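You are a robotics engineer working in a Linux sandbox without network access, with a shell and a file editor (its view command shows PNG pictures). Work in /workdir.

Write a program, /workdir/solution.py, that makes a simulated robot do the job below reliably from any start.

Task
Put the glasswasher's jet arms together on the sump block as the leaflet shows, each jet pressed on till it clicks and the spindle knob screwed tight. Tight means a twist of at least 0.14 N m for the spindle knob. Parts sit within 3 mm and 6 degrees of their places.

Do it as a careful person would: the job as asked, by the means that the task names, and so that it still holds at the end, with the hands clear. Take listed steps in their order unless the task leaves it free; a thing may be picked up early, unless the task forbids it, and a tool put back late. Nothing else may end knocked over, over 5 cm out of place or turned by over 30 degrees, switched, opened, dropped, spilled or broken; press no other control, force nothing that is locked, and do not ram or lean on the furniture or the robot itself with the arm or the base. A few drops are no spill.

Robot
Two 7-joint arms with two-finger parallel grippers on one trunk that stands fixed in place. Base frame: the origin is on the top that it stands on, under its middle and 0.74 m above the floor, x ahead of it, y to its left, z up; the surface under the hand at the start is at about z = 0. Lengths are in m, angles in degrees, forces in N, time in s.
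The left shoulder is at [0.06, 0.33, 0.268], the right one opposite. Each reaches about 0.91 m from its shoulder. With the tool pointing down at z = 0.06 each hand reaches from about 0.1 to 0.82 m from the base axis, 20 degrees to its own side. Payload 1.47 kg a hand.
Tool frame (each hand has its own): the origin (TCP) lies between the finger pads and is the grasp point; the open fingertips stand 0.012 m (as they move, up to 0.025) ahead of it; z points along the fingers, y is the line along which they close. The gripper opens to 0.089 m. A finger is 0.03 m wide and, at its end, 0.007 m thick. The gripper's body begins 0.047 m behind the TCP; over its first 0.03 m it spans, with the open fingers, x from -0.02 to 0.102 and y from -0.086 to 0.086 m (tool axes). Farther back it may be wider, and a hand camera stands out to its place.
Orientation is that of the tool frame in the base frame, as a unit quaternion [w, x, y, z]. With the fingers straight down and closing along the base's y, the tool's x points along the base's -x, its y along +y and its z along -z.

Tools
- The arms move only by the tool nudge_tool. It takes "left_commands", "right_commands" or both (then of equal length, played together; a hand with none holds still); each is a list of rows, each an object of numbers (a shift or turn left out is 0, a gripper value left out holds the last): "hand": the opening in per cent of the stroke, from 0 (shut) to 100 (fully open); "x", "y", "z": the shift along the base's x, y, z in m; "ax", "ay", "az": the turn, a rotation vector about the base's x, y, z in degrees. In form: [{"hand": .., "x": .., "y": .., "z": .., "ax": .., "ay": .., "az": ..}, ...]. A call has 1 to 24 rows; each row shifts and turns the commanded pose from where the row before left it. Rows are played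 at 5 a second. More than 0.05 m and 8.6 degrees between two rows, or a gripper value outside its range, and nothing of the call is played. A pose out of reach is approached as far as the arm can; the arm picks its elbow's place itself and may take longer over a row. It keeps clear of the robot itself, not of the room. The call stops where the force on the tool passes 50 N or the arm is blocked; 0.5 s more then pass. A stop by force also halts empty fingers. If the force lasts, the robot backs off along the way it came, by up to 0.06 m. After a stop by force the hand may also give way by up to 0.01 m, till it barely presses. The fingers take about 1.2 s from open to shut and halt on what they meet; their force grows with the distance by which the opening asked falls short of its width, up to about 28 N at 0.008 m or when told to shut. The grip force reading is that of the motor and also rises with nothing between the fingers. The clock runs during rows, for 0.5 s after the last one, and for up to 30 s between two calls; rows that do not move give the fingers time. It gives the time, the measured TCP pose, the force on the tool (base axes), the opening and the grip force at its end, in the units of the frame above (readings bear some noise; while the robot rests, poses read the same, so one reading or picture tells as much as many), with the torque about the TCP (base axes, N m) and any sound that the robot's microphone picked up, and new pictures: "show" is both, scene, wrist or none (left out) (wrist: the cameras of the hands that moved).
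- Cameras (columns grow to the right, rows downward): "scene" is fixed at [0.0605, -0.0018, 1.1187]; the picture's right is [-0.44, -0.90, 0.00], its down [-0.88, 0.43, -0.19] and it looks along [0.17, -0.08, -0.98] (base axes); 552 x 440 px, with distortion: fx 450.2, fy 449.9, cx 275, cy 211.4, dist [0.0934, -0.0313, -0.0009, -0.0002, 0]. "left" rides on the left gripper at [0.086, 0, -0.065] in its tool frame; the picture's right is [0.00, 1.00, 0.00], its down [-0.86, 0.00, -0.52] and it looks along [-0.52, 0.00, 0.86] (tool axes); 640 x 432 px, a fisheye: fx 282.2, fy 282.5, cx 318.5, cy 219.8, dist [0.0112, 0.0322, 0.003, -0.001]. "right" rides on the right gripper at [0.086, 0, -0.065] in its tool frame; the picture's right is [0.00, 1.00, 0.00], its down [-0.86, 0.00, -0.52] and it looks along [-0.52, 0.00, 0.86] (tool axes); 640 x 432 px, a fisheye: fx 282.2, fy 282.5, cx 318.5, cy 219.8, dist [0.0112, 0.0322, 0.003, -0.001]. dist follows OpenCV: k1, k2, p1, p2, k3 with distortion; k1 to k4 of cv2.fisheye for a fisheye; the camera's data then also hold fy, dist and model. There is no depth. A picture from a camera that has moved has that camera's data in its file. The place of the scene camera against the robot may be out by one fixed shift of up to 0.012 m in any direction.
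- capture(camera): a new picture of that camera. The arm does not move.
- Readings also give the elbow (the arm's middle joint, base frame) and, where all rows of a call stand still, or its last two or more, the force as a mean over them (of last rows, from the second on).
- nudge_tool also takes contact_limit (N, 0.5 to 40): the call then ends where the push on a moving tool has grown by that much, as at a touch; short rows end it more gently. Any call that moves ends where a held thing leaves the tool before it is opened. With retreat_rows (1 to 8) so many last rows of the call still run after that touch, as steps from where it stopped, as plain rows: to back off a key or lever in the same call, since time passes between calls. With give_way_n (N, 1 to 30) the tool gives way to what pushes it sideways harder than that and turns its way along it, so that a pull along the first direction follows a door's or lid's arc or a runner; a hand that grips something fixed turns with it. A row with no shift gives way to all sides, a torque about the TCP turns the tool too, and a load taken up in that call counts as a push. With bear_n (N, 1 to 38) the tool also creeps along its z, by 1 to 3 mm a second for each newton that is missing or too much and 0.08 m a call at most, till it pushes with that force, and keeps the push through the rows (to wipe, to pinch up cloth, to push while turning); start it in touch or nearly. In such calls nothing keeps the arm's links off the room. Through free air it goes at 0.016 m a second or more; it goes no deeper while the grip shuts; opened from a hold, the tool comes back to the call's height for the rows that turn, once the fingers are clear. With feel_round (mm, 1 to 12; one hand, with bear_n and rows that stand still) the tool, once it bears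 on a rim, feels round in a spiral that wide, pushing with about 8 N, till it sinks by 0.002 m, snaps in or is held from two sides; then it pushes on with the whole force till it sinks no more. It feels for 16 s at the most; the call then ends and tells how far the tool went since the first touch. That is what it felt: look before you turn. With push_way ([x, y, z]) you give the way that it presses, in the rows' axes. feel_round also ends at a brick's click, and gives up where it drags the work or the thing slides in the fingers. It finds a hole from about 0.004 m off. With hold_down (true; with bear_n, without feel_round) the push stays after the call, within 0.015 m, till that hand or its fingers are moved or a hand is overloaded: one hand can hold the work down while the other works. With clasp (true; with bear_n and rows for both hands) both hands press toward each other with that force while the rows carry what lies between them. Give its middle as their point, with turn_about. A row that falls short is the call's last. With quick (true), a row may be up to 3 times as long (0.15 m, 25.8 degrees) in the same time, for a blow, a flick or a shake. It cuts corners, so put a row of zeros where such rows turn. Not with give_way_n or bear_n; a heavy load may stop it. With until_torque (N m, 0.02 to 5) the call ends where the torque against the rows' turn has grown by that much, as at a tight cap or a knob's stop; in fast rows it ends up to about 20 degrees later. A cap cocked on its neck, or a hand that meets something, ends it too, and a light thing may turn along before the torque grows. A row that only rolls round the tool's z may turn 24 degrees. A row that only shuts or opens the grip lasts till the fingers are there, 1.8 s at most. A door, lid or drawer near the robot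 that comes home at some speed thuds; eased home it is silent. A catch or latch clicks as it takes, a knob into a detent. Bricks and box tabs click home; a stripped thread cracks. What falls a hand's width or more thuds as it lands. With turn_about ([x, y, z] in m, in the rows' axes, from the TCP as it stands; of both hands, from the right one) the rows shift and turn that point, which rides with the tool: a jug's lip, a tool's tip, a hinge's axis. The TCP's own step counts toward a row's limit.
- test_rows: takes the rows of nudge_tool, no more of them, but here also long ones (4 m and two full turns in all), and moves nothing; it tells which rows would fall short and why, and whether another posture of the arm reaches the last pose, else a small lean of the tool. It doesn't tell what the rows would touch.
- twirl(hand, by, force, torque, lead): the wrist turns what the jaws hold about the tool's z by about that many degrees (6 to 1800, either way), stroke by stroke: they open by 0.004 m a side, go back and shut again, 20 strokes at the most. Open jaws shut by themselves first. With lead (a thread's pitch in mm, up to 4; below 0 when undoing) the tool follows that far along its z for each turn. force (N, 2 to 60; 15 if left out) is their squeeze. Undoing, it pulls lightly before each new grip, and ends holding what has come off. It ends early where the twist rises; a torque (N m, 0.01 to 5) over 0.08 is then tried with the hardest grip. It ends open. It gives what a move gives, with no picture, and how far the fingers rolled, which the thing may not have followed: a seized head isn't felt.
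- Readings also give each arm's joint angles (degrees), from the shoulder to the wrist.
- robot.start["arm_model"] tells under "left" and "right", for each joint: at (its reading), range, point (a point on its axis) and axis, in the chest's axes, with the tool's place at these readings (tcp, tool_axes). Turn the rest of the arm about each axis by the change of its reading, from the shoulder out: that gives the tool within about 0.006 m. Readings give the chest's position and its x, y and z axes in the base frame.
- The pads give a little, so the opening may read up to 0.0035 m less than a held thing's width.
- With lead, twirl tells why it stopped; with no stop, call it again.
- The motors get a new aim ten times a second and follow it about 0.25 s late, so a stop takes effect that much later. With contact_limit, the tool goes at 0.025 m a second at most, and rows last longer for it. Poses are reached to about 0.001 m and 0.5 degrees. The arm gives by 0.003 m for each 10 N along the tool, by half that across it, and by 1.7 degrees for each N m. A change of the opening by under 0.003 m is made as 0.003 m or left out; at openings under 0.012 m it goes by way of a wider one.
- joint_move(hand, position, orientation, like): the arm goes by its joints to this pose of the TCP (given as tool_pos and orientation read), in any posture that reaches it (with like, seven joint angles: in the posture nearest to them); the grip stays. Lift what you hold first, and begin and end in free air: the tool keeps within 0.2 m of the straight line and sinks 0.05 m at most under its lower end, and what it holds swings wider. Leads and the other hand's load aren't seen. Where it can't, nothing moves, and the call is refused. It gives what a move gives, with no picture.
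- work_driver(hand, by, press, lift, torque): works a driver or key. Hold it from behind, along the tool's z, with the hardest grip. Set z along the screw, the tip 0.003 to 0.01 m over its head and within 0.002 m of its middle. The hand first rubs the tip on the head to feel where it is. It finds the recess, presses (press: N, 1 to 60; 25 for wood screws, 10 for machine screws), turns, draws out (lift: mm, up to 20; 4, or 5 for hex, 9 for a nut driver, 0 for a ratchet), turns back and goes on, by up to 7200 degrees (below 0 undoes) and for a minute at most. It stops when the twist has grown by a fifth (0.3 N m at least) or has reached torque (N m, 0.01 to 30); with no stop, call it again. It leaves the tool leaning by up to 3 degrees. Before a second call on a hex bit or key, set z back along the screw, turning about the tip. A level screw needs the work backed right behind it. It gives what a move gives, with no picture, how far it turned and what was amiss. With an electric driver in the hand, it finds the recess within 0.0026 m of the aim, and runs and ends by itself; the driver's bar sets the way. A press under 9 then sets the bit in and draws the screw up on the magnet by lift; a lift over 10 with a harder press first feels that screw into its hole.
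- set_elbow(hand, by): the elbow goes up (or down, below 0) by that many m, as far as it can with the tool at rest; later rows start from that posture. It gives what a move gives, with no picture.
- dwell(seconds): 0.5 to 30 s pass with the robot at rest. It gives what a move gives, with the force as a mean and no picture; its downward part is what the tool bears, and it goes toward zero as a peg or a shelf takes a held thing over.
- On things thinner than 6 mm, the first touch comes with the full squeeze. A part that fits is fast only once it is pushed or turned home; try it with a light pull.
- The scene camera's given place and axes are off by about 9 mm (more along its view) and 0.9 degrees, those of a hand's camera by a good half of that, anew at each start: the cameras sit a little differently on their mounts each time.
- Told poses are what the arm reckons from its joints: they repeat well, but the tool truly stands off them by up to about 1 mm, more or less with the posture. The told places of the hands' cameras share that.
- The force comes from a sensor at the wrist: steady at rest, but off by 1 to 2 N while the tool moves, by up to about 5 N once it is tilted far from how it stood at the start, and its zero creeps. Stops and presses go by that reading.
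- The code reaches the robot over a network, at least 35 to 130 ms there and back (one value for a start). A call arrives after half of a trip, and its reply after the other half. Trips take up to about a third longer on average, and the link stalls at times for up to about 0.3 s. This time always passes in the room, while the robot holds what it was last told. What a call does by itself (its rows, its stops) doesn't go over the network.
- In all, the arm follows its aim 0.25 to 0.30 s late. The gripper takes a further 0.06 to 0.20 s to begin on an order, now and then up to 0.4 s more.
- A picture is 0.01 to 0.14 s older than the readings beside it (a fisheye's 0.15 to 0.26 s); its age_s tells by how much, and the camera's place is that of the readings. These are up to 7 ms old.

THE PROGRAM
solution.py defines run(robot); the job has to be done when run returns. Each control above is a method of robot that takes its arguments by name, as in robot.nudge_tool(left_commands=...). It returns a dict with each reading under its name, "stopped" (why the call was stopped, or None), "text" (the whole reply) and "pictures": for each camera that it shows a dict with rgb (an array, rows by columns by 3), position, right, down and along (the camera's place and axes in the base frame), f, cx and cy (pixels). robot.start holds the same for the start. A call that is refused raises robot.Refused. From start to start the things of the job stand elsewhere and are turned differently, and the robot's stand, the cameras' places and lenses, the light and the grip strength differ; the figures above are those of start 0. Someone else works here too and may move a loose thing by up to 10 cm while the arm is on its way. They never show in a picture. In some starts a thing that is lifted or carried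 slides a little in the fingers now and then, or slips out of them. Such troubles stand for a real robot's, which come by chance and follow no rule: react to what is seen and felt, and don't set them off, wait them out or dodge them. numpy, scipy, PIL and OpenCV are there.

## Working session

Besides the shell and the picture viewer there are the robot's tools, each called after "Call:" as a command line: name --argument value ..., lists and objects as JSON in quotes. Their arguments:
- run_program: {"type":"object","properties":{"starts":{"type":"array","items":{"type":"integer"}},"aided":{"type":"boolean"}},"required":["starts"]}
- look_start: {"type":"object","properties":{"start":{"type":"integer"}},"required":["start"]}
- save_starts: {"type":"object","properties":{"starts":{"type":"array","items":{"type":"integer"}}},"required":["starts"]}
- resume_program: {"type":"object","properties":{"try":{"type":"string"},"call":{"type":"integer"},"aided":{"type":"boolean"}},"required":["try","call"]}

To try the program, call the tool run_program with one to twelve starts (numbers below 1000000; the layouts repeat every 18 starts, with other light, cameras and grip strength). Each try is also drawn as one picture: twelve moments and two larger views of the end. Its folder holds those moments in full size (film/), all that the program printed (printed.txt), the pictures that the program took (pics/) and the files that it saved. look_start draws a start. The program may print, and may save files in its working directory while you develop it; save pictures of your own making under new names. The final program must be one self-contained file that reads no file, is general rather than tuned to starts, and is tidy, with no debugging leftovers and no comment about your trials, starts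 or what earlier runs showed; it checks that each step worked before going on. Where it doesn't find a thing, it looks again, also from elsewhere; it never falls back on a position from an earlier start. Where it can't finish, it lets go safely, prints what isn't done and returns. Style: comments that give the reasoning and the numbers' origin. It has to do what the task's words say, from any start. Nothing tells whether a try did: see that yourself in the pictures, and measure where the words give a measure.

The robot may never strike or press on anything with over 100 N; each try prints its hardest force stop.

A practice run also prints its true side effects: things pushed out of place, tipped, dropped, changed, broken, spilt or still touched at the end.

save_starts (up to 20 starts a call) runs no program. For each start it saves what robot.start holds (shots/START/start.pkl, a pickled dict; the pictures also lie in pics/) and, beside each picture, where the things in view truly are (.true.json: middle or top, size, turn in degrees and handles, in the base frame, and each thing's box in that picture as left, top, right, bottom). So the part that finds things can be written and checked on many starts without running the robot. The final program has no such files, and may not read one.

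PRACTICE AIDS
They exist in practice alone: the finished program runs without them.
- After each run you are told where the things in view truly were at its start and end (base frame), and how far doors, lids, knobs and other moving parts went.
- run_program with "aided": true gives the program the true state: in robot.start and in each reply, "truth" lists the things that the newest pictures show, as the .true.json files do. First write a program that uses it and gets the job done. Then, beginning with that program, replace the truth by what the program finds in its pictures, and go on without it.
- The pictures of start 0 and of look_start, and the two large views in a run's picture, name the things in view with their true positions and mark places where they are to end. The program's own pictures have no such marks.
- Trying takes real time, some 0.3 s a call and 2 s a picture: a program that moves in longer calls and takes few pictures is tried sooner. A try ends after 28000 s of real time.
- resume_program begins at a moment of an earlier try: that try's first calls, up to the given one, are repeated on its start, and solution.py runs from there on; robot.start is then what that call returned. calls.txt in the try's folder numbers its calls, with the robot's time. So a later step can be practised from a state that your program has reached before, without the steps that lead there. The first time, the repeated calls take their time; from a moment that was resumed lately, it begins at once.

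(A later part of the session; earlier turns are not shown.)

```bash
cd /workdir && cat runs/039_start132/printed.txt | cut -c1-220 | tail -40; cat src/j_job.py
```

```text
# ------------------------------------------------------------------------------------- the job

# Where each hand looks from, 0.28 m up: x, y and the way its camera faces. Together they show all
# that the hands can reach. The second round looks past whatever hid a part from the first.
LOOKOUTS = (
    {"left": ((0.35, 0.25, 90), (0.45, 0.10, 0), (0.42, 0.22, 180), (0.30, 0.05, 180), (0.33, 0.05, -90)),
     "right": ((0.33, -0.45, -90), (0.42, -0.20, 0), (0.33, -0.30, 90), (0.30, -0.15, 180),
               (0.42, -0.42, 180))},
    {"left": ((0.40, 0.35, 135), (0.45, 0.28, 45), (0.20, 0.08, -135), (0.45, 0.00, -135)),
     "right": ((0.42, -0.40, -45), (0.20, -0.55, -135), (0.20, -0.08, 135), (0.45, -0.30, 135))})

ATTEMPTS = 6


class Job:
    def __init__(self, robot):
        self.robot = robot
        self.hands = [Hand(robot, side) for side in ("left", "right")]
        self.scene = Scene(self.hands)

    # -- getting about

    def route(self, hand, posture, obstacles):
        """Postures that lead to this one clear of the obstacles, or None."""
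        arm, obstacles = hand.arm, obstacles[obstacles[:, 2] > 0.1]
        boxes = np.vstack([gripper_boxes(hand.width)] + ([load_box(hand.load)] if hand.load else []))

        def room(joints):
            return min(clearance(obstacles, *arm.forward(joints)[:2], boxes),
                       arm_clearance(obstacles, arm, joints))

        def havens(joints):
            """Postures with the same roll in which the wrist has room: drawn in, or out in front."""
            return [[np.r_[joints[0], inner, joints[6]]], [np.r_[joints[0] / 2, joints[1:]]],
                    [np.r_[0, inner, joints[6]]]]

        inner = arm.solve(vec(arm.shoulder[:2] + (0.27, 0), 0.33), pointing_down(180))[1:6]
        start, least = hand.joints, min(0.02, room(hand.joints) - 0.002, room(posture) - 0.002)
        if room(posture) < 0.002:
            return None
        for vias in sorted((a + b for a, b in product([[]] + havens(start), [[]] + havens(posture))), key=len):
            legs = list(zip([start] + vias, vias + [posture]))
            if all(room(joints) >= least for a, b in legs for joints in np.linspace(a, b, 14)):
                # A swing has to keep near the straight line, so a long one is made in parts.
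                return [joints for a, b in legs
                        for joints in np.linspace(a, b, 2 + int(abs(a[0] - b[0]) / 1.2))[1:]]
        return None

    def swing(self, hand, posture, obstacles):
        if np.abs(hand.joints - posture).max() < 0.02:
            return True
        route = [posture] if obstacles is None else self.route(hand, posture, obstacles)
        return route is not None and all(hand.swing(joints) for joints in route)

    def travel(self, hand, posture):
        """Parks the other arm and goes to a posture at travel height; tells whether it got there."""
        scene, idle = self.scene, self.scene.other(hand)
        # Before the first look nothing is known, but nothing on the bench is as high as the hands.
        if scene.fixed is None:
            return self.swing(idle, scene.parked[idle], None) and self.swing(hand, posture, None)
        self.swing(idle, scene.parked[idle], scene.obstacles(idle))
        return self.swing(hand, posture, scene.obstacles(hand))

    def go_over(self, ways):
        """Travels to the first of the approaches that the robot accepts, and gives it."""
        refused = []
        for way in ways:
            # What the robot refuses at one pose, it also refuses within 5 cm and 25 degrees of it.
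            if any(way.hand is other.hand and apart(way.pos, other.pos) < 0.05
                   and np.trace(way.rot.T @ other.rot) > 2.8 for other in refused):
                continue
            if self.travel(way.hand, way.posture):
                if not way.hand.load:
                    way.hand.set_opening(way.opening)
                if way.hand.reaches((way.pos, way.rot)):
                    return way
            refused.append(way)
            if len(refused) == 8:
                break
        return None

    def rise(self, hand):
        """Draws a hand back along its own axis to travel height."""
        posture = posture_over(hand.arm, *hand.aim)
        if hand.pos[2] < TRAVEL_HEIGHTS[-1] - 0.005:
            top = hand.arm.forward(posture)[0] if posture is not None else vec(hand.pos[:2], 0.25)
            hand.try_move(top)

    # -- looking

    def look_round(self, lookouts):
        """Pictures from the lookouts. The first round also calibrates each hand's camera."""
        views, first = [], self.scene.fixed is None
        for hand in self.hands:
            own = []
            for (x, y, yaw), opening in zip(lookouts[hand.side], (1, 0.55, 0.25, 1, 1)):
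                posture = hand.arm.solve(vec(x, y, 0.28), pointing_down(yaw))
                if posture is not None and self.travel(hand, posture):
                    hand.set_opening(STROKE * (opening if first else 1))
                    own.append(hand.look())
            if first:
                hand.mount = calibrate(own)
                for view in own:
                    view.set_mount(hand.mount)
            views += own
        return views

    def survey(self):
        """Finds the block and all the loose parts, looking again from elsewhere if need be."""
        scene, views = self.scene, []
        for lookouts in LOOKOUTS:
            views += self.look_round(lookouts)
            found = scene.find_all(views)
            if found and not scene.missing():
                return
        if not found:
            raise Trouble("the sump block or the leaflet is not to be seen")

    def check_load(self, hand, view):
        """Measures how the load sits between the fingers; gives the picture of what lies beyond."""
        held, axes = hand.held(), turn("z", yaw_of(hand.rot))
        turns = (0, 0, 0) if isinstance(held.kind, Round) else (0, 0.5, 2)
        seen, worth = fit_thing([view], held, (0.002, 0.0004, 0, *turns), axes=axes)
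        slid, rival = fit_thing([view], held, (0.002, 0.0004, 0.002, *turns),
                                ((0, 0.005, 0.001), (2, 0.006, 0.001)), axes)
        # One picture tells the height too poorly to fit a part by, so one that has slid is taken anew.
        if rival > max(1.9 * worth, 0.4):
            hand.hold(slid)
            raise Trouble(f"the {held.kind.name} has slid in the fingers")
        if max(worth, rival) < 0.3:
            raise Trouble(f"the {held.kind.name} sits askew in the fingers")
        hand.hold(seen)
        return view.past([seen])

    def measure_block(self, view, edges=edges_of, span=0.006):
        turns = 1 if edges is edges_of else 0
        return fit_thing([view.past(view.screens + self.scene.fitted())], self.scene.block,
                         (0.002, 0.002, 0, 0, 0, turns), span and ((0, span, 0.001), (1, span, 0.001)), edges=edges)

    def measure_arm(self, step, view, swing):
        """Measures how a mounted arm is turned, which it does freely; gives the arm as it stands."""
        scene, seat = self.scene, self.scene.seat(step)
        arm, worth = fit_thing([view.past(view.screens + scene.fitted(step))], seat,
                               (0.001, 0.002, 0, 0, 0, 3), axes=seat.rot,
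                               search=((1, 0.003, 0.001), (5, swing, swing / 12)))
        if worth < 0.3:
            raise Trouble(f"the {step.kind.name} is not where it was")
        scene.turned[step] += wrap(arm.yaw - seat.yaw)
        return arm

    def check_block(self, view):
        """Makes sure from travel height that the block still stands where it stood."""
        block, worth = self.measure_block(view, span=0)
        if worth < 0.2:
            raise Trouble("the block is not where it was")
        self.scene.note_yaw(block.yaw)

    def shows_seated(self, view, step):
        turns = 0 if isinstance(step.kind, Round) else 2
        return fit_thing([view.past(self.scene.fitted())], self.scene.seat(step), (0.001, 0.001, 0.001, 0, 0, turns),
                         ((0, 0.003, 0.001), (1, 0.003, 0.001)))[1] > 0.3

    # -- taking and leaving

    def pick(self, part, way):
        """Takes a part, unless a close look calls for a new plan; tells whether it did."""
        hand, kind = way.hand, part.kind
        grip = 0 if part.fallen else kind.grip
        # With the fingertips 7 cm up nothing on the bench can touch them, even if it has moved.
        hand.move(way.back(0.07 - grip), way.rot)
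        seen = find_again(hand.look(), part)
        if not seen:
            raise Trouble(f"the {kind.name} is not where it was")
        same = seen.rot[:, 2] @ part.rot[:, 2] > math.cos(math.radians(15))
        spin = turn("z", wrap(seen.yaw - part.yaw))
        way.pos, way.rot = seen.pos + spin @ (way.pos - part.pos), spin @ way.rot
        part.pos, part.rot = seen.pos, seen.rot
        toppled = isinstance(kind, JetArm) and part.fallen
        if toppled or not same or not hand.reaches((way.pos, way.rot)):
            self.rise(hand)
            if toppled:
                self.roll_over(part)
            return False
        if not part.fallen:
            part.rot = turn("z", yaw_of(way.rot))       # its x is taken to run along the camera's view
        hand.lean = round(lean_of(way.rot))
        hand.move(way.back(surface(part)[:, 2].max() + 0.005 - grip), way.rot)
        hand.straddle(way.pos, way.rot, kind)
        hand.set_opening(0)
        # The pads give, so a held thing reads up to 3.5 mm narrower; a fallen one may also turn.
        width = girth(part, hand.pos, hand.rot)
        if not (width / 2 if part.fallen else width - 0.005) < hand.width < width + 0.003:
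            hand.set_opening(max(way.opening, hand.width + 0.006))
            raise Trouble(f"the fingers did not close on the {kind.name} as they should")
        self.scene.loose.remove(part)
        hand.hold(part)
        hand.load.pos[1] -= hand.load.middle[1]     # the jaws centre it
        self.rise(hand)
        return True

    def roll_over(self, arm):
        """Rolls a fallen arm on by one face; the next close look will tell how it lies then."""
        way = self.go_over(self.scene.ways_to_roll(arm))
        if not way:
            raise Trouble(f"no hand can roll the {arm.kind.name} over")
        hand, path = way.hand, stroke(arm)
        hand.move(way.back(0.04), way.rot)
        hand.straddle(way.pos, way.rot, arm.kind)
        hand.aim, rows = (path[-1], way.rot), hand.rows(*((pos, way.rot) for pos in path), step=0.002)
        hand.play(rows, contact_limit=20)
        self.rise(hand)
        # Its middle has moved on by about its radius and half its height.
        arm.pos = arm.middle * (1, 1, 0) + (0.9 * arm.kind.radius + arm.kind.height / 2) * heading(arm.yaw + 90)
        arm.rot = turn("z", arm.yaw)

    def let_go(self, hand):
        part, hand.load = hand.held(), None
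        hand.set_opening(hand.width + 0.011)
        return part

    def set_down(self, hand, lean, holds):
        """Leaves the load where one of the `holds` can take it, or else where this hand can."""
        way = self.go_over(way for takers in (holds, [(hand, 0)]) if takers
                           for way in self.scene.ways_to_set_down(hand, lean, takers))
        if not way:
            raise Trouble(f"there is no free place for the {hand.load.kind.name}")
        # A load that has slid may hang lower than it is thought to.
        hand.move(way.back(0.025), way.rot)
        hand.move(way.pos + 0.018 * UP)
        hand.lower(0.020, 3, step=0.002)
        self.scene.loose.append(settled(self.let_go(hand)))
        self.rise(hand)

    def follow(self, plans, holds):
        """Follows the first plan that the robot accepts; gives the hand if that keeps the part."""
        for part, ways, landing in plans:
            way = self.go_over(ways)
            if way:
                if self.pick(part, way) and landing is not None:
                    self.set_down(way.hand, landing, holds)
                return way.hand if way.hand.load else None
        raise Trouble("no hand can take the part")

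    def fetch(self, step):
        """Takes a part for this step in such a way that it can be fitted; gives the hand."""
        holds = self.scene.holds_for(step)
        if not holds or not self.scene.parts(step.kind):
            raise Trouble(f"no {step.kind.name} is to be seen" if holds else "no hand reaches the seat")
        # A part that has landed upside down has to be turned three times.
        for _ in range(8):
            hand = self.follow(self.scene.plans_to_fetch(step, holds), holds)
            if hand:
                return hand
        raise Trouble(f"the {step.kind.name} does not come to stand where a hand can take it")

    # -- fitting

    def pose_for(self, hand, step, pos, yaw=None):
        """The tool's pose with the load's foot at a place, tilted as its step needs it."""
        tilt = self.scene.tilt(step)
        yaw = bearing(tilt.T @ hand.held().rot[:, 0]) if yaw is None else yaw
        return tool_pose(hand.load, pos, yaw, tilt)

    def bring(self, hand, step, pos, yaw=None):
        hand.move(*self.pose_for(hand, step, pos, yaw))

    def bring_near(self, hand, step, pos, offsets):
        """Takes the load off a place by the first offset, ahead and to the left, that has room."""
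        obstacles, boxes = self.scene.obstacles(hand), gripper_boxes(hand.width)
        for offset in offsets:
            pose = self.pose_for(hand, step, pos + turn("z", yaw_of(hand.rot)) @ vec(offset, 0))
            if clearance(obstacles, *pose, boxes) > 0.005 and hand.reaches(pose):
                return hand.move(*pose)
        return self.bring(hand, step, pos)

    def sink(self, hand, level):
        """Lowers the load till its foot is on `level`, feeling for the way where it catches."""
        start = hand.pos
        for _ in range(4):
            hand.lower(hand.held().pos[2] - level + 0.001, 4)
            if hand.held().pos[2] > level + 0.003:
                hand.play([{}] * 3, bear_n=10, feel_round=3, push_way=[0, 0, -1])
            # The hole is never that far from where it was seen: the load has slipped off instead.
            if apart(hand.pos, start) > 0.006:
                break
            if hand.held().pos[2] < level + 0.003:
                return
        raise Trouble(f"the {hand.load.kind.name} does not go in")

    def put_in_well(self, hand, step):
        scene = self.scene
        self.check_block(self.check_load(hand, hand.look()))
        self.bring(hand, step, vec(scene.seat(step).pos[:2], step.entry + 0.02))
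        block, worth = self.measure_block(self.check_load(hand, hand.look()))
        if worth > 0.25:
            scene.block = block
        self.bring(hand, step, vec(scene.seat(step).pos[:2], step.entry + 0.005))
        self.sink(hand, step.level)

    def slip_on_spindle(self, hand, step):
        scene, is_arm = self.scene, isinstance(step.kind, JetArm)
        # The load would hide the spindle, so it is first held ahead of it or, if long, beside it.
        self.bring_near(hand, step, vec(scene.block.pos[:2], step.entry + 0.02),
                        [(0.02, 0)] * (not is_arm) + [(0.02, 0.035), (0.02, -0.035)])
        block, worth = self.measure_block(self.check_load(hand, hand.look()), spindle_edges, 0.004)
        if worth < 0.4:
            raise Trouble("the spindle is not where it was")
        scene.block, yaw = block, hand.held().yaw
        if is_arm:
            yaw += wrap(scene.seat(step).yaw - yaw, 180)
        self.bring(hand, step, vec(block.pos[:2], step.entry + 0.005), yaw)
        self.sink(hand, step.release)
        # The part has half a millimetre of play, so it tells the spindle's place better than a look.
        scene.block.pos = hand.held().pos * (1, 1, 0)

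    def tighten(self, step):
        """Screws the knob down from the start of its thread."""
        scene = self.scene
        way = self.go_over(scene.ways_to_twirl(step))
        if not way:
            raise Trouble("no hand reaches the spindle knob")
        hand, halfway = way.hand, (step.level + step.release) / 2
        hand.move(way.back(0.06), way.rot)
        if fit_thing([hand.look()], standing(KNOB, vec(scene.block.pos[:2], halfway)),
                     (0.001, 0.001, 0.003, 0, 0, 0), ((2, 0.007, 0.001),))[1] < 0.35:
            scene.done.remove(step)
            raise Trouble("the spindle knob is not on the spindle")
        hand.move(way.back(0.02))
        for _ in range(6):
            # From 4 mm lower the pads hold the knob however far down it is, and in one call they
            # do not follow it down as far as the slip ring.
            hand.straddle(way.pos - 0.004 * UP, hand.aim[1], KNOB)
            # The job asks for 0.14 N m, and the wrist's reading is good to about 0.04. The thread
            # is M8, with 1.25 mm a turn, and takes about six turns.
            if hand.twirl(torque=0.24, lead=1.25):
                break
        else:
            raise Trouble("the spindle knob does not get tight")
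        # A jammed thread feels tight as well, so a touch on its top has to show that it is down.
        hand.move(way.back(0.022))
        hand.set_opening(0)
        hand.lower(0.02, 3, step=0.002)
        if hand.pos[2] - tip_lead(0) - KNOB.height > halfway:
            raise Trouble("the spindle knob has jammed on its thread")
        self.rise(hand)

    def find_nipple(self, hand, step):
        """Looks at the nipple from close by; gives the place where the jet's foot belongs."""
        scene = self.scene
        # Held over its neighbours and a little ahead, the jet hides nothing of the nipple.
        self.bring_near(hand, step, scene.seat(step).pos + 0.024 * UP, [(0.012, 0)])
        view = self.check_load(hand, hand.look())
        arm = find_crescent(view, self.measure_arm(step.arm, view, 3), step.x)
        near, worth = fit_thing([view.past(view.screens + scene.fitted(step.arm) + [scene.spindle()])], arm,
                                (0.0005, 0.001, 0, 0, 0, 0), axes=arm.rot,
                                edges=lambda thing, view: nipple_edges(thing, step.x, view))
        return (near if worth > 0.35 else arm).carry(vec(step.x, 0, arm.kind.height))

    def press_on(self, hand, step):
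        """Puts a jet over its nipple and presses as hard as the grip bears."""
        view = self.check_load(hand, hand.look())
        self.check_block(view)
        self.measure_arm(step.arm, view, 15)
        # Across the arm a picture is exact; along it, it may miss by as much as the socket allows.
        for along in (0, 0.0015, -0.0015):
            foot = self.find_nipple(hand, step) + along * self.scene.seat(step).rot[:, 0]
            self.bring(hand, step, foot + 0.020 * UP)
            self.bring(hand, step, foot + 0.009 * UP)
            depth = hand.held().pos[2] - step.release
            # At about 24 N the jet would slide between the pads.
            snapped, sunk = hand.press_home(depth + 0.002, 16)
            if snapped:
                self.scene.clicked.append(step)
            # Over the nipple it ends within 2 mm of its seat; on top of it, 5 mm or more.
            if snapped or abs(depth - sunk) < 0.003:
                return
            hand.move(vec(hand.aim[0][:2], hand.aim[0][2] + sunk + 0.011))
        raise Trouble(f"the {step.kind.name} does not go over its nipple")

    def tamp(self, step):
        """Presses a jet that sits on its nipple home with the shut fingertips."""
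        scene = self.scene
        way = self.go_over(scene.ways_to_tamp(step))
        if not way:
            raise Trouble(f"no hand reaches the {step.kind.name}")
        hand, planned = way.hand, scene.seat(step)
        self.measure_arm(step.arm, hand.look(), 15)
        over = way.pos + (step.level - step.release + 0.008) * UP
        for _ in range(3):
            hand.move(over + 0.02 * UP + scene.seat(step).pos - planned.pos, way.rot)
            jet, worth = fit_thing([hand.look()], scene.seat(step), (0.002, 0.002, 0.001, 0, 0, 0),
                                   ((0, 0.004, 0.001), (1, 0.004, 0.001)))
            if worth < 0.35:
                scene.done.remove(step)
                raise Trouble(f"the {step.kind.name} has come off its nipple")
            hand.set_opening(0)
            hand.move(over + (jet.pos - planned.pos) * (1, 1, 0))
            # Clicks take up to about 30 N, and at 45 N the robot counts its arm as blocked.
            if hand.press_home(step.level - step.release + 0.010, 38)[0]:
                scene.clicked.append(step)
                return self.rise(hand)
            hand.move(hand.aim[0] + 0.025 * UP)
            hand.set_opening(way.opening)
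        raise Trouble(f"the {step.kind.name} does not click")

    def clear_ahead(self, step):
        """Before an arm goes on, moves the parts that it would hang over."""
        for part in self.scene.in_the_way(step) if isinstance(step.kind, JetArm) else ():
            holds = self.scene.holds_for([later for later in STEPS if later.kind is part.kind][-1])
            for _ in range(3):
                if holds and part in self.scene.loose:
                    self.follow(self.scene.plans_to_shift(part), holds)

    def put_on(self, hand, step):
        way = self.go_over(self.scene.ways_to_seat(step, hand, hand.load))
        if not way:
            raise HeldUp(f"the {step.kind.name} cannot be brought to its seat")
        if step.arm:
            self.press_on(hand, step)
        elif step.kind in WELLS:
            self.put_in_well(hand, step)
        else:
            self.slip_on_spindle(hand, step)

    def place(self, step):
        scene = self.scene
        self.clear_ahead(step)
        hand = self.fetch(step)
        try:
            self.put_on(hand, step)
        except HeldUp:
            scene.barred.add((step, hand, hand.lean))
            raise
        self.let_go(hand)
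        hand.try_move(hand.aim[0] + 0.06 * way_out(hand.rot))
        # What counts for a jet is its click, and the knob is looked at when it is tightened.
        seated = step.arm or step.kind is KNOB or self.shows_seated(hand.look(), step)
        self.rise(hand)
        if not (seated or self.shows_seated(hand.look(), step)):
            raise Trouble(f"the {step.kind.name} has not stayed on its seat")
        scene.done.append(step)

    def fit(self, step):
        if step not in self.scene.done:
            self.place(step)
        if step.kind is KNOB:
            self.tighten(step)
        elif step.arm and step not in self.scene.clicked:
            self.tamp(step)

    def square(self, step):
        """Turns a mounted arm back to its place by closing the fingers on one end."""
        scene = self.scene
        # The outermost jets are 3 mm off their places once the arm is 1.4 degrees off its own.
        for allowed in (0.5, 0.7, 0.9, 1.1, 1.3):
            way = self.go_over(scene.ways_to_straddle(step))
            if not way:
                raise Trouble(f"no hand reaches the {step.kind.name}")
            hand = way.hand
            view = hand.look()
            self.check_block(view)
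            off = wrap(self.measure_arm(step, view, 15).yaw - scene.block.yaw - step.yaw, 180)
            if abs(off) < allowed:
                return
            hand.move(way.back(0.04), way.rot)
            arm = self.measure_arm(step, hand.look(), 3)
            arm.rot = turn("z", -off) @ arm.rot
            pos = way.pos - arm.local(way.pos)[1] * arm.rot[:, 1]
            hand.move(pos + 0.035 * UP)
            if hand.try_move(pos, contact_limit=4):
                hand.set_opening(0)
                hand.set_opening(way.opening)
                scene.turned[step] -= off
            self.rise(hand)
        raise Trouble(f"the {step.kind.name} does not stay in its place")

    # -- the whole

    def free_hands(self):
        for hand in self.hands:
            self.rise(hand)
            if hand.load:
                self.set_down(hand, hand.lean, [])

    def insist(self, action, step):
        """Tries a step again after trouble, each time with empty hands and a fresh look round."""
        for attempt in range(ATTEMPTS):
            try:
                if attempt or not self.scene.block:
                    self.free_hands()
                    self.survey()
                action(step)
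                return True
            except (Trouble, self.robot.Refused) as trouble:
                print(f"Trouble: {trouble}.")
        return False

    def retire(self):
        """Leaves both hands empty and folded away."""
        try:
            self.free_hands()
        except Trouble as trouble:
            print(f"Trouble: {trouble}.")
        for hand in self.hands if self.scene.block else ():
            self.swing(hand, self.scene.parked[hand], self.scene.obstacles(hand))

    def carry_out(self):
        tasks = [(self.fit, step) for step in STEPS] + [(self.square, WASH), (self.square, RINSE)]
        while tasks and self.insist(*tasks[0]):
            del tasks[0]
        self.retire()
        left = ", ".join(f"{action.__name__} the {step.kind.name}" for action, step in tasks)
        print(f"Not done: {left}." if tasks else "The jet arms are put together.")


def run(robot):
    Job(robot).carry_out()
```

View /workdir/runs/039_start132/film.png

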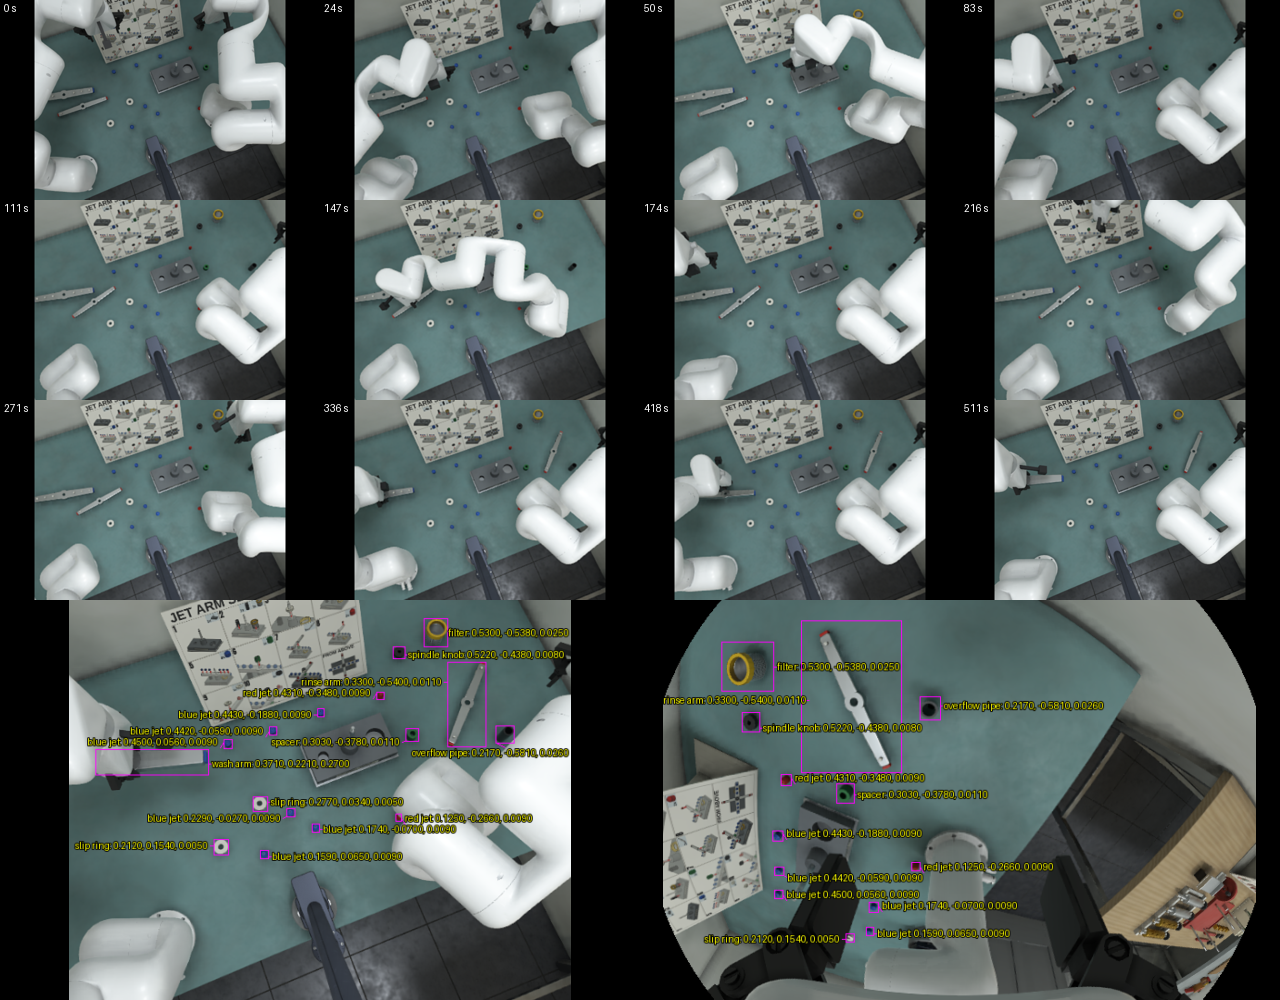

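```bash
cd /workdir && ls runs/039_start132; cat runs/039_start132/printed.txt | cut -c1-220 | tail -40; cat dev/seg.sh; cat dev/dr.sh
```

```text
calls.txt
film
film.png
log.txt
pics
printed.txt
snap_007_left.pkl
snap_021_left.pkl
snap_026_left.pkl
snap_030_left.pkl
snap_034_left.pkl
snap_038_left.pkl
snap_042_left.pkl
snap_047_right.pkl
snap_051_right.pkl
snap_055_right.pkl
snap_059_right.pkl
snap_066_left.pkl
snap_073_left.pkl
solution.py
#!/bin/bash
# seg.sh RUN A B : compact log between call numbers
awk -v a=$2 -v b=$3 '/^  #/{n=substr($1,2)+0} n>=a && n<=b' /workdir/runs/$1/log.txt | grep -v "rows': '1 '}" | grep -v ' capture ' | sed "s/nudge //; s/{'rows': //; s/'contact_limit'/cl/; s/'rows': //; s/'position': //; s/, / /g; s/'//g; s/}//g; s/ T\[[^]]*\]//; s/ t[0-9]* / /; s/  */ /g" | cut -c1-${W:-170}
#!/bin/bash
cd /workdir/runs; for r in $1*; do echo "== $r"; awk '/^STEP [0-9]/{on=0} /^DROPPED/{on=1; printf "%s |", $0; next} !on && /^Trouble|^Not/{print "   pre:",$0} /^TRUTH/{t=$0; gsub(/TRUTH|[(),]/,"",t); printf "%s |", t} on && /^PICK/{printf " P(%s,t%s,l%s)", substr($0,match($0,/ (left|right) /)+1,1), $(NF-4), $NF} on && /^SETDOWN/{printf " S%s",$NF} on && /^Trouble/{sub(/Trouble: /,""); printf " {%s}", substr($0,1,38)} /^RESULT/{print " => "$NF; on=0} /^Traceback/{print}' $r/log.txt; done
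```

```bash
cd /workdir && cat src/h_room.py src/i_scene.py
```

```text
# ---------------------------------------------------------------------------- keeping clear
# What is in the way is kept as balls, rows of (x, y, z, radius); most are bare points.

def balls(points, radius=0.0):
    points = np.reshape(points, (-1, 3))
    return np.c_[points, np.full(len(points), radius)]


def face(half_length, half_width, z):
    """Points all over a level rectangle, too close together for a fingertip to get between them."""
    x, y = (np.linspace(-half, half, 2 + int(2 * half / 0.01)) for half in (half_length, half_width))
    return np.array(list(product(x, y, [z])))


def surface(thing):
    """Points on a thing wherever a hand that comes from above could meet it."""
    kind = thing.kind
    if isinstance(kind, Round):
        radii, heights = np.array(kind.profile, float).T / 1000
        levels = np.union1d(heights, np.arange(0, kind.height, 0.012))
        points = [arc(np.interp(z, heights, radii), z, count=24)[:, 0] for z in levels]
    elif isinstance(kind, JetArm):
        points = [arm_edges(kind)[:, 0], face(kind.reach + CAP_LENGTH, kind.half_widths[1], kind.height)]
    elif kind == "block":
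        points = [face(*BLOCK_HALF, BLOCK_TOP), face(*np.add(BLOCK_HALF, PLATE_RIM), PLATE_TOP),
                  arc(0.021, BOSS_TOP)[:, 0],
                  *(arc(0.006, z, count=8)[:, 0] for z in np.arange(SPINDLE_TOP, BOSS_TOP, -0.01))]
    else:
        half = vec(0, LEAFLET_WIDTH / 2, 0)
        slope = np.linspace(vec(0, 0, 0.004), vec(LEAFLET_DEPTH, 0, LEAFLET_HEIGHT), 40)
        points = [np.linspace(at - half, at + half, 36) for at in slope]
    return balls(thing.carry(np.vstack(points)))


def post(pos, foot, radius, top):
    """An upright post with a wider foot, given as its radius and height."""
    shaft = pos + np.outer(np.arange(0, top, 0.015), UP)
    return np.vstack([balls(pos + arc(*foot, count=60)[:, 0]), balls(shaft, radius)])


def fixtures(hands, bench):
    """The walls at the bench's edges, the camera mast and the arms' own bases, as pictures show them."""
    far, right, left = bench
    corners = [vec(-0.1, right, 0), vec(far, right, 0), vec(far, left, 0), vec(-0.1, left, 0)]
    found = [balls(line(a + z * UP, b + z * UP, int(apart(a, b) / 0.025))[:, 0])
             for a, b in zip(corners, corners[1:]) for z in np.arange(0.02, 0.7, 0.04)]
    found.append(post(np.zeros(3), (0.05, 0.05), 0.035, 0.8))
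    for hand in hands:
        base = post(hand.arm.shoulder * (1, 1, 0), (FLANGE.radius, FLANGE.height), 0.064, 0.3)
        # Higher up, the robot's own control asks for more room round a base.
        base[base[:, 2] > 0.1, 3] += 0.009
        found.append(base)
    return np.vstack(found)


def load_box(load):
    points = surface(load)[:, :3]
    low, high = points.min(0), points.max(0)
    return [(low[0], high[0], low[1], high[1], high[2])]


def clearance(obstacles, pos, rot, boxes):
    """The least distance between boxes in the tool frame and the obstacles, up to 5 cm."""
    local = (obstacles[:, :3] - pos) @ rot
    # Even at travel height the gripper ends 0.45 m up; what is higher only matters to the arm.
    near = (np.abs(local[:, :2]) < 0.25).all(1) & (obstacles[:, 2] < 0.45)
    x, y, z = local[near].T[:, :, None]
    x0, x1, y0, y1, front = np.transpose(boxes)
    gaps = np.maximum([np.maximum(x0 - x, x - x1), np.maximum(y0 - y, y - y1), z - front], 0)
    return (np.linalg.norm(gaps, axis=0) - obstacles[near, 3:]).min(initial=0.05)


def links(arm, joints):
    """Balls along an arm from its elbow to its wrist; its tubes and joints are 0.11 m thick."""
    points = arm.forward(joints)[2]
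    return balls([np.linspace(points[a], points[b], 6) for a, b in ((3, 5), (5, 6))], 0.055)


def arm_clearance(obstacles, arm, joints):
    own = links(arm, joints)
    underside = (own[:, 2] - own[:, 3]).min()
    # The arm is bound to stand close to its own base, and keeps clear of that by itself.
    high = obstacles[(obstacles[:, 2] + obstacles[:, 3] > underside - 0.05)
                     & (np.hypot(*(obstacles[:, :2] - arm.shoulder[:2]).T) > 0.01)]
    gaps = np.linalg.norm(high[:, None, :3] - own[:, :3], axis=-1) - high[:, 3:] - own[:, 3]
    return gaps.min(initial=underside)


def parking(hand, walls=None):
    """Joints that fold an arm away, as far to its own side as the walls allow, if they are known."""
    for swing in (10,) if walls is None else (65, 50, 35, 20, 10):
        yaw = swing if hand.side == "left" else -swing
        pos, rot = vec(hand.arm.shoulder[:2], 0.33) + 0.27 * heading(yaw), pointing_down(yaw + 180)
        if swing == 10 or clearance(walls, pos, rot, gripper_boxes(STROKE)) > 0.03:
            return hand.arm.solve(pos, rot)


def resting_arm(arm, joints):
    """An arm as an obstacle to the other one, with its gripper and camera."""
    pos, rot, points, axes = arm.forward(joints)
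    gripper = [pos + rot @ vec(x, 0, z) for x, z in ((0, -0.02), (0, -0.1), (0.06, -0.08))]
    # The shoulder's and the elbow's motors stand out sideways from the upper arm.
    upper = [np.linspace(arm.shoulder, points[3], 7) + side * axes[1] for side in (-0.06, 0, 0.06)]
    # The robot's own control wants some room between its arms.
    return np.vstack([balls(upper, 0.058), links(arm, joints), balls(gripper, 0.075)]) + (0, 0, 0, 0.008)


def lowest(pos, rot, boxes):
    """The height of the boxes' lowest corner."""
    x0, x1, y0, y1, front = np.transpose(boxes)
    corners = np.array([(x, y, front) for x in (x0, x1) for y in (y0, y1)])
    return pos[2] + np.einsum("i,cib->cb", rot[2], corners).min()


# A swing by the joints may sink 5 cm; from this height it still clears the spindle with the
# longest load. The lower ones are for the edge of an arm's reach.
TRAVEL_HEIGHTS = (0.29, 0.25, 0.22)


def way_out(rot):
    """How a hand draws back for each metre that it rises: along its own axis, if that is steep."""
    back = -rot[:, 2]
    return vec(back[:2] / max(back[2], 2 * math.hypot(*back[:2])), 1)


@dataclass
class Approach:
    """A way for a hand to come down to a pose in a straight line."""
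    hand: Hand
    pos: np.ndarray
    rot: np.ndarray
    posture: np.ndarray     # the joints at travel height
    opening: float

    def back(self, rise):
        """The place on the way in that lies so much higher."""
        return self.pos + rise * way_out(self.rot)


def posture_over(arm, pos, rot):
    """The joints that hold the tool at travel height, drawn back from a pose."""
    for height in TRAVEL_HEIGHTS:
        joints = arm.solve(pos + (height - pos[2]) * way_out(rot), rot)
        if joints is not None:
            return joints
    return None


def approaches(hand, poses, opening, obstacles, least=0.002):
    """The poses that a hand can come down to with this opening, the best first.

    `poses` are (place, axes, penalty); a penalty of 1 weighs as much as 1 mm less room.
    """
    rated, boxes = [], gripper_boxes(opening)
    for pos, rot, penalty in poses:
        # The wrist is in the middle of its range when the camera looks back at the shoulder.
        roll = abs(wrap(yaw_of(rot) - bearing(hand.arm.shoulder - pos)))
        if roll < 165 and apart(pos, hand.arm.shoulder) < 0.85 and lowest(pos, rot, boxes[10:]) > 0.008:
            room = clearance(obstacles, pos, rot, boxes)
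            if room >= least:
                rated.append((penalty + roll / 60 - 1000 * min(room, 0.012), pos, rot))
    for _, pos, rot in sorted(rated, key=lambda entry: entry[0]):
        joints = hand.arm.solve(pos, rot)
        way = Approach(hand, pos, rot, None if joints is None else posture_over(hand.arm, pos, rot), opening)
        if (way.posture is not None
                and min(arm_clearance(obstacles, hand.arm, at) for at in (joints, way.posture)) > 0.005
                and min(clearance(obstacles, way.back(rise), rot, boxes)
                        for rise in np.arange(0.03, 0.2, 0.03)) >= least):
            yield way


def grip_pose(part, yaw, lean=0.0, stretch=0.0):
    """Where the tool has to stand to hold a part.

    A leaning finger comes down on one corner, so the part is taken nearer to that corner. With a
    `stretch` of 1 it is taken as far toward the other corner as the pads still cover it.
    """
    rot, slant = pointing_down(yaw, lean), abs(math.sin(math.radians(lean)))
    low, cover = (0.0015, part.middle[2]) if part.fallen else (part.pos[2] + part.kind.grip, 0.005)
    along = np.interp(stretch, (0, 1), (0.0165 - 0.014 * min(abs(lean) / 35, 1),
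                                        min(cover / max(slant, 0.01), 0.029)))
    on_pads = vec((0.0165 - along) * (1 if lean >= 0 else -1), 0, tip_lead(2 * part.kind.radius))
    return vec(part.middle[:2], low + along * slant) - rot @ on_pads, rot


def righting_pose(part, lean):
    """A grip on a fallen part that leaves its foot standing out, so that it can be set down on it."""
    pos, rot = grip_pose(part, part.yaw + 180, lean)
    along = 0.012 + math.sin(math.radians(part.tilt)) * max(0.0045, part.kind.height - 0.024)
    tips = part.pos + along * heading(part.yaw)
    return vec((tips - rot[:, 2] * tip_lead(2 * part.kind.radius))[:2], pos[2]), rot


def stroke(arm):
    """Where a hand with shut fingers has to go to roll a fallen arm over the rim of its hub, to its left.

    One that lies on its side is pushed high up on its top face, till it topples onto its bottom. One
    that is upside down is pressed down by the edge that overhangs, which lays it on its side.
    """
    radius, height = arm.kind.radius, arm.kind.height
    if arm.tilt < 120:
        pivot, spot, out, by = vec(0, -radius, 0), vec(0, radius - 0.007, height), UP, 45
    else:
        pivot, spot, out, by = vec(0, -radius, height), vec(0, 0.004 - radius, 0), -UP, arm.tilt - 100
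    # The fingers touch with one corner, and aim 2 mm into the face for the friction that they need.
    points = [spot + 0.006 * out] + [pivot + turn("x", -angle) @ (spot - 0.002 * out - pivot)
                                     for angle in np.linspace(0, by, 6)]
    return arm.carry(np.array(points)) + 0.015 * out[2] * heading(arm.yaw - 90) + tip_lead(0) * UP


def girth(part, pos, rot):
    """How wide a part is between the fingers of a tool in this pose."""
    if part.fallen:
        return np.ptp(surface(part)[:, :3] @ rot[:, 1])
    kind, beyond = part.kind, abs(part.local(pos)[0]) - 0.0165
    return kind.width_at(beyond) if isinstance(kind, JetArm) and beyond > kind.radius else 2 * kind.radius


def landing_pose(load, pos, yaw, lean):
    """Where the tool has to stand for its load to touch the bench with its foot over a place."""
    rot = pointing_down(yaw, lean)
    drop = min(load.pos @ rot[2], (surface(load)[:, :3] @ rot[2]).min(),
               lowest(np.zeros(3), rot, gripper_boxes(2 * load.kind.radius)[:10]) - 0.001)
    return vec((pos - rot @ load.pos)[:2], -drop), rot


def tool_pose(load, pos, yaw, tilt=np.eye(3)):
    """Where the tool has to stand for its load to stand at a place, upright or so tilted."""
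    rot = tilt @ turn("z", yaw) @ load.rot.T
    return pos - rot @ load.pos, rot


def under_fingertips(kind, lean):
    """A part as it stands to a hand that presses on its top with shut fingers and this lean."""
    rot = pointing_down(0, lean)
    # Leaning fingers press with their lower corner; off the part's axis that would make it jam.
    contact = rot @ vec(0.014 * np.sign(lean), 0, tip_lead(0))
    return standing(kind, (0, 0, 0)).seen_from(kind.height * UP - contact, rot)


def load_of(kind, lean):
    """How a part will sit in a hand that takes it with this lean."""
    part = standing(kind, (0, 0, 0))
    return part.seen_from(*grip_pose(part, 0, lean))


# ----------------------------------------------------------------------- the leaflet's steps

@dataclass(frozen=True, eq=False)
class Step:
    """One part to be fitted, `x` along the thing that takes it and with its foot on `level`."""
    kind: object
    x: float
    level: float
    yaw: float = 0.0        # against the block
    arm: "Step" = None      # for a jet, the step that mounts its arm

    @property
    def entry(self):
        """The height at which its foot first meets what takes it."""
        if self.arm:
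            return self.level + NIPPLE_HEIGHT
        return BLOCK_TOP if self.kind in WELLS else SPINDLE_TOP

    @property
    def release(self):
        """The height of its foot when it is let go.

        Below 0.088 the gripper's body would land on the spindle, so from there a part slides down.
        Under a jet, its arm rocks over the rim of the part below, 15 mm from the spindle.
        """
        if self.arm:
            return self.level - (abs(self.x) - 0.015) * math.tan(math.radians(self.arm.kind.play))
        if self.kind is KNOB:
            return THREAD_START
        return self.level if self.x else max(self.level, 0.088)


def jet_steps(kind, arm):
    return [Step(kind, side * x, arm.level + arm.kind.height, arm=arm)
            for x in arm.kind.nipples for side in (1, -1)]


# Each level on the spindle is the one below plus the height of the part on it.
WASH = Step(WASH_ARM, 0, 0.075)
RINSE = Step(RINSE_ARM, 0, 0.117, yaw=90)
STEPS = [Step(PIPE, WELLS[PIPE][0], WELL_FLOOR), Step(FILTER, WELLS[FILTER][0], WELL_FLOOR),
         Step(RING, 0, BOSS_TOP), WASH, *jet_steps(BLUE_JET, WASH), Step(SPACER, 0, 0.095),
         RINSE, *jet_steps(RED_JET, RINSE), Step(RING, 0, 0.131), Step(KNOB, 0, 0.141)]

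# A lean lets a hand reach nearer to its shoulder or farther from it. At 33 and -60 degrees its
# body all but touches the bench. Parts are fitted with a slight one wherever that will do.
LEANS = (0, 8, -8, 15, -15, 22, -22, 28, 33, -45, -55)
FITTING_LEANS = LEANS[:5]
STEEPEST = -60


def strain(hand, pos, lean=0):
    """How awkward a place is for a hand, which is at its best upright and 0.4 m from its shoulder."""
    reach = np.linalg.norm((pos - hand.arm.shoulder)[..., :2], axis=-1)
    return np.maximum(np.abs(reach - 0.4), 0.1) + abs(lean) / 30


class Scene:
    """What is known of the bench, and the ways in which the hands can work on it."""

    def __init__(self, hands):
        self.hands = hands
        self.block = self.leaflet = self.fixed = None
        self.parked = {hand: parking(hand) for hand in hands}
        self.yaws = []          # the block's, as each look has shown it
        self.loose = []
        self.done = []          # the steps whose parts are on the block
        self.clicked = []       # those of them whose jets have clicked
        self.barred = set()     # (step, hand, lean) that the robot refused
        self.turned = {WASH: 0.0, RINSE: 0.0}       # how far each arm has turned off its place

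    def seat(self, step):
        """A step's part as it sits once it is fitted."""
        base = self.seat(step.arm) if step.arm else self.block
        return standing(step.kind, vec(base.carry(vec(step.x, 0, 0))[:2], step.level),
                        base.yaw + step.yaw + self.turned.get(step, 0))

    def tilt(self, step):
        """How a part has to be tilted to go on straight: a jet, like its arm under the push."""
        play = math.copysign(step.arm.kind.play, step.x) if step.arm else 0
        return Rotation.from_rotvec(play * self.seat(step).rot[:, 1], degrees=True).as_matrix()

    def note_yaw(self, yaw):
        """A picture may take the block's base plate for its top and be a degree out; the median is not."""
        self.yaws.append(self.yaws[0] + wrap(yaw - self.yaws[0]))
        self.block.rot = turn("z", np.median(self.yaws))

    def fitted(self, but=None):
        return [self.seat(step) for step in self.done if step is not but]

    def spindle(self):
        return standing(SPINDLE, self.block.pos)

    def needed(self, kind):
        return kind.count - sum(step.kind is kind for step in self.done)

    def missing(self):
        return [kind for kind in (WASH_ARM, RINSE_ARM) + ROUND_KINDS
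                if len(self.parts(kind)) < self.needed(kind)]

    def parts(self, kind):
        return [part for part in self.loose if part.kind is kind]

    def other(self, hand):
        return self.hands[hand is self.hands[0]]

    def handiest(self, pos):
        return sorted(self.hands, key=lambda hand: strain(hand, pos))

    def obstacles(self, hand, part=None, step=None):
        """All that is in a hand's way, but for that loose part and the part of that step."""
        things = [self.block] + [thing for thing in self.loose if thing is not part]
        idle = self.other(hand)
        return np.vstack([self.fixed, resting_arm(idle.arm, self.parked[idle])]
                         + [surface(thing) for thing in things + self.fitted(step)])

    def find_all(self, views):
        """Takes in a round of pictures; tells whether they show the block and the leaflet."""
        views = [view.past(self.fitted()) for view in views]
        # Close looks and touch have told the block's place better than these pictures can.
        stays = self.block and fit_block(views, self.block, 0)[1] > 0.3
        block, leaflet = self.block if stays else find_block(views), self.leaflet or find_leaflet(views)
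        if not block or not leaflet:
            return False
        self.block, self.leaflet, self.yaws = block, leaflet, self.yaws if stays else [block.yaw]
        self.fixed = np.vstack([fixtures(self.hands, find_bench(views)), surface(leaflet)])
        self.parked = {hand: parking(hand, self.fixed) for hand in self.hands}
        self.find_loose([view.past([block] + self.fitted()) for view in views])
        return True

    def find_loose(self, views):
        arms = [find_jet_arm(views, kind) for kind in (WASH_ARM, RINSE_ARM) if self.needed(kind)]
        self.loose = [arm for arm in arms if arm]
        flanges = [standing(FLANGE, hand.arm.shoulder * (1, 1, 0)) for hand in self.hands]
        taken = [self.block, self.leaflet, *flanges, *self.loose]
        # What clearly matches a standing part is taken for one, till a close look tells otherwise.
        for least, fallen in ((0.5, False), (0.4, True)):
            rated = [pair for kind in ROUND_KINDS if kind in self.missing()
                     for pair in find_round(views, kind, (0,) + kind.tilts * fallen, taken, least)]
            # The pipe and the knob are both black, so the best matches of all kinds choose first.
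            for _, part in sorted(rated, key=lambda pair: -pair[0]):
                if part.kind in self.missing() and not any(covers(other, part.middle) for other in self.loose):
                    self.loose.append(part)

    def ways_to_pick(self, part, hand, lean, also=(), along=0.0, askew=0, stretch=0.5):
        """Ways to a part past all obstacles and those `also` given.

        An arm may be taken so far `along` from its hub, and a fallen part so many degrees `askew`.
        """
        obstacles = np.vstack([self.obstacles(hand, part), *also])
        spot = Thing(part.kind, part.carry(vec(along, 0, 0)), part.rot)
        any_yaw = isinstance(part.kind, Round) and not part.fallen
        yaws = range(0, 360, 10) if any_yaw else part.yaw + askew + vec(180, 0)
        # A part is found to within a millimetre, so a tight spot may be entered with 3 mm a side.
        for gap, stretched in ((0.006, 0), (0.003, 0), (0.003, stretch)):
            poses = [(*grip_pose(spot, yaw, lean, stretched), 0) for yaw in yaws]
            yield from approaches(hand, poses, girth(part, *poses[0][:2]) + 2 * gap, obstacles)

    # A plan is a part, the ways to pick it, and the lean at which to set it down again, if at all.

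    def plans_to_right(self, part):
        """A fallen part is taken with its top toward the camera and set down with the camera high.

        That turns it by up to 75 degrees, and from there it rocks onto its foot by itself. One that
        has fallen beyond its side is first laid on its side.
        """
        by = part.tilt - 90 if part.tilt > 100 else 90
        # The raised corner of a leaning finger has to stay under the part's axis.
        leans = (15, 8) if part.kind.radius > 0.01 else (8, 0)
        for gap, lean, hand in product((0.006, 0.003), leans, self.hands):
            ways = approaches(hand, [(*righting_pose(part, lean), 0)], 2 * (part.kind.radius + gap),
                              self.obstacles(hand, part))
            yield part, ways, max(lean - by, STEEPEST)

    def plans_to_shift(self, part):
        """Any grip will do to move a part to a better place; the surest come first."""
        if isinstance(part.kind, JetArm):
            # The grip bears an arm's weight up to 8 cm from its hub.
            grips = [dict(along=along) for along in (0, 0.05, -0.05, 0.08, -0.08)]
        else:
            # A part that has rolled up against something can still be taken by its ends.
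            grips = [dict(stretch=stretch, askew=askew) for stretch in (0.5, 1)
                     for askew in ((0, 90, 20, -20, 70, 110) if part.fallen else (0,))]
        for grip, lean, hand in product(grips, LEANS, self.handiest(part.pos)):
            yield part, self.ways_to_pick(part, hand, lean, **grip), lean

    def plans_to_fetch(self, step, holds):
        """Taking a part so that it can be fitted comes first, then what would make that possible."""
        parts, seat = self.parts(step.kind), self.seat(step)
        choices = [(part, hand, lean) for part in parts if not part.fallen for hand, lean in holds]
        choices.sort(key=lambda choice: strain(choice[1], choice[0].pos, choice[2]) + strain(choice[1], seat.pos))
        return chain(((choice[0], self.ways_to_pick(*choice), None) for choice in choices),
                     *(self.plans_to_right(part) for part in parts if part.fallen),
                     *map(self.plans_to_shift, parts))

    def ways_to_roll(self, arm):
        poses = [(stroke(arm)[0], pointing_down(arm.yaw + side), 0) for side in (90, -90)]
        for hand in self.handiest(arm.pos):
            yield from approaches(hand, poses, 0, self.obstacles(hand, arm))

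    def ways_to_seat(self, step, hand, load):
        seat = self.seat(step)
        foot, poses = vec(seat.pos[:2], step.release), []
        for turned in (0, 180) if isinstance(step.kind, JetArm) else range(0, 360, 10):
            # A jet is best held with the fingers on either side of its arm, away from the others.
            penalty = abs(wrap(turned, 180)) / 10 if step.arm else 0
            poses.append((*tool_pose(load, foot, seat.yaw + turned, self.tilt(step)), penalty))
        return approaches(hand, poses, 2 * step.kind.radius + 0.011,
                          self.obstacles(hand, step=step.arm))

    def holds_for(self, step):
        """The hands and leans with which a step's part could be fitted."""
        refused = {hand for barred, hand, _ in self.barred if barred is step}
        for hands, leans in product(([hand for hand in self.hands if hand not in refused], self.hands),
                                    (FITTING_LEANS, LEANS[:7])):
            holds = [(hand, lean) for lean in leans for hand in hands
                     if (step, hand, lean) not in self.barred
                     and any(self.ways_to_seat(step, hand, load_of(step.kind, lean)))]
            if holds:
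                break
        return holds

    def ways_to_tamp(self, step):
        """Ways down onto a jet's top. Flat fingertips keep it straight, so lean counts the most."""
        for lean, hand in product(LEANS[:9], self.handiest(self.seat(step).pos)):
            yield from self.ways_to_seat(step, hand, under_fingertips(step.kind, lean))

    def ways_to_twirl(self, step):
        for hand in self.handiest(self.block.pos):
            yield from self.ways_to_seat(step, hand, load_of(step.kind, 0))

    def ways_to_straddle(self, step):
        """Ways down with a finger on either side of a mounted arm's end, where it ought to be."""
        kind, hub, yaw = step.kind, self.seat(step).pos, self.block.yaw + step.yaw
        along = kind.reach - 0.03
        off = along * math.radians(abs(self.turned[step]))
        opening = min(kind.width_at(along) + 2 * (off + 0.01), STROKE)
        ends = [standing(kind, hub + along * heading(way), way) for way in (yaw, yaw + 180)]
        for hand, end, lean in sorted(product(self.hands, ends, FITTING_LEANS),
                                      key=lambda entry: strain(entry[0], entry[1].pos, entry[2])):
            # With the camera facing the hub, the picture shows the whole arm and the block.
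            poses = [(*grip_pose(end, end.yaw + 180, lean), 0), (*grip_pose(end, end.yaw, lean), 5)]
            yield from approaches(hand, poses, opening, self.obstacles(hand, step=step))

    def ways_to_set_down(self, hand, lean, holds):
        """Ways to free places where the load can be righted or taken with one of the `holds`."""
        load, kind, obstacles = hand.load, hand.load.kind, self.obstacles(hand)
        low = obstacles[obstacles[:, 2] < 0.2]
        places = np.mgrid[0.12:0.6:0.03, -0.6:0.6:0.03, 0:1].reshape(3, -1).T
        room = np.array([(np.hypot(*(low[:, :2] - place[:2]).T) - low[:, 3]).min() for place in places])
        # The jet arms will sweep 0.14 m round the spindle; a hand needs 5 cm more to come down.
        room = np.minimum(room, np.linalg.norm(places - self.block.pos, axis=1) - 0.15)
        effort = strain(hand, places) + np.min([strain(taker, places, lean) for taker, lean in holds], 0)
        for index in np.argsort(0.2 * effort - np.minimum(room, 0.08))[:60]:
            place = places[index]
            if room[index] < kind.radius + 0.015 or covers(self.leaflet, place):
                continue
            poses = [(*landing_pose(load, place, yaw, lean), 0) for yaw in range(0, 360, 15)]
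            for way in approaches(hand, poses, hand.width + 0.011, obstacles, 0.006):
                part = settled(Thing(kind, place, way.rot @ load.rot))
                onward = ((ways for _, ways, _ in self.plans_to_right(part)) if part.fallen
                          else (self.ways_to_pick(part, *hold) for hold in holds))
                if clearance(obstacles, way.pos, way.rot, load_box(load)) > 0.02 and any(map(any, onward)):
                    yield way
                    break

    def in_the_way(self, step):
        """Loose parts that no hand could come down on once this step's arm is on the spindle."""
        seat = self.seat(step)
        # The arm turns a few degrees as it is worked on, and its jets stand on top of it.
        arm = [surface(standing(step.kind, seat.pos + rise * UP, seat.yaw + turned))
               for turned in (-8, 0, 8) for rise in (0, 0.012)]
        return [part for part in self.loose if part.kind is not step.kind
                and apart(part.pos, seat.pos) < 0.25
                and not any(any(self.ways_to_pick(part, hand, lean, arm))
                            for lean in LEANS[:3] for hand in self.hands)]
```

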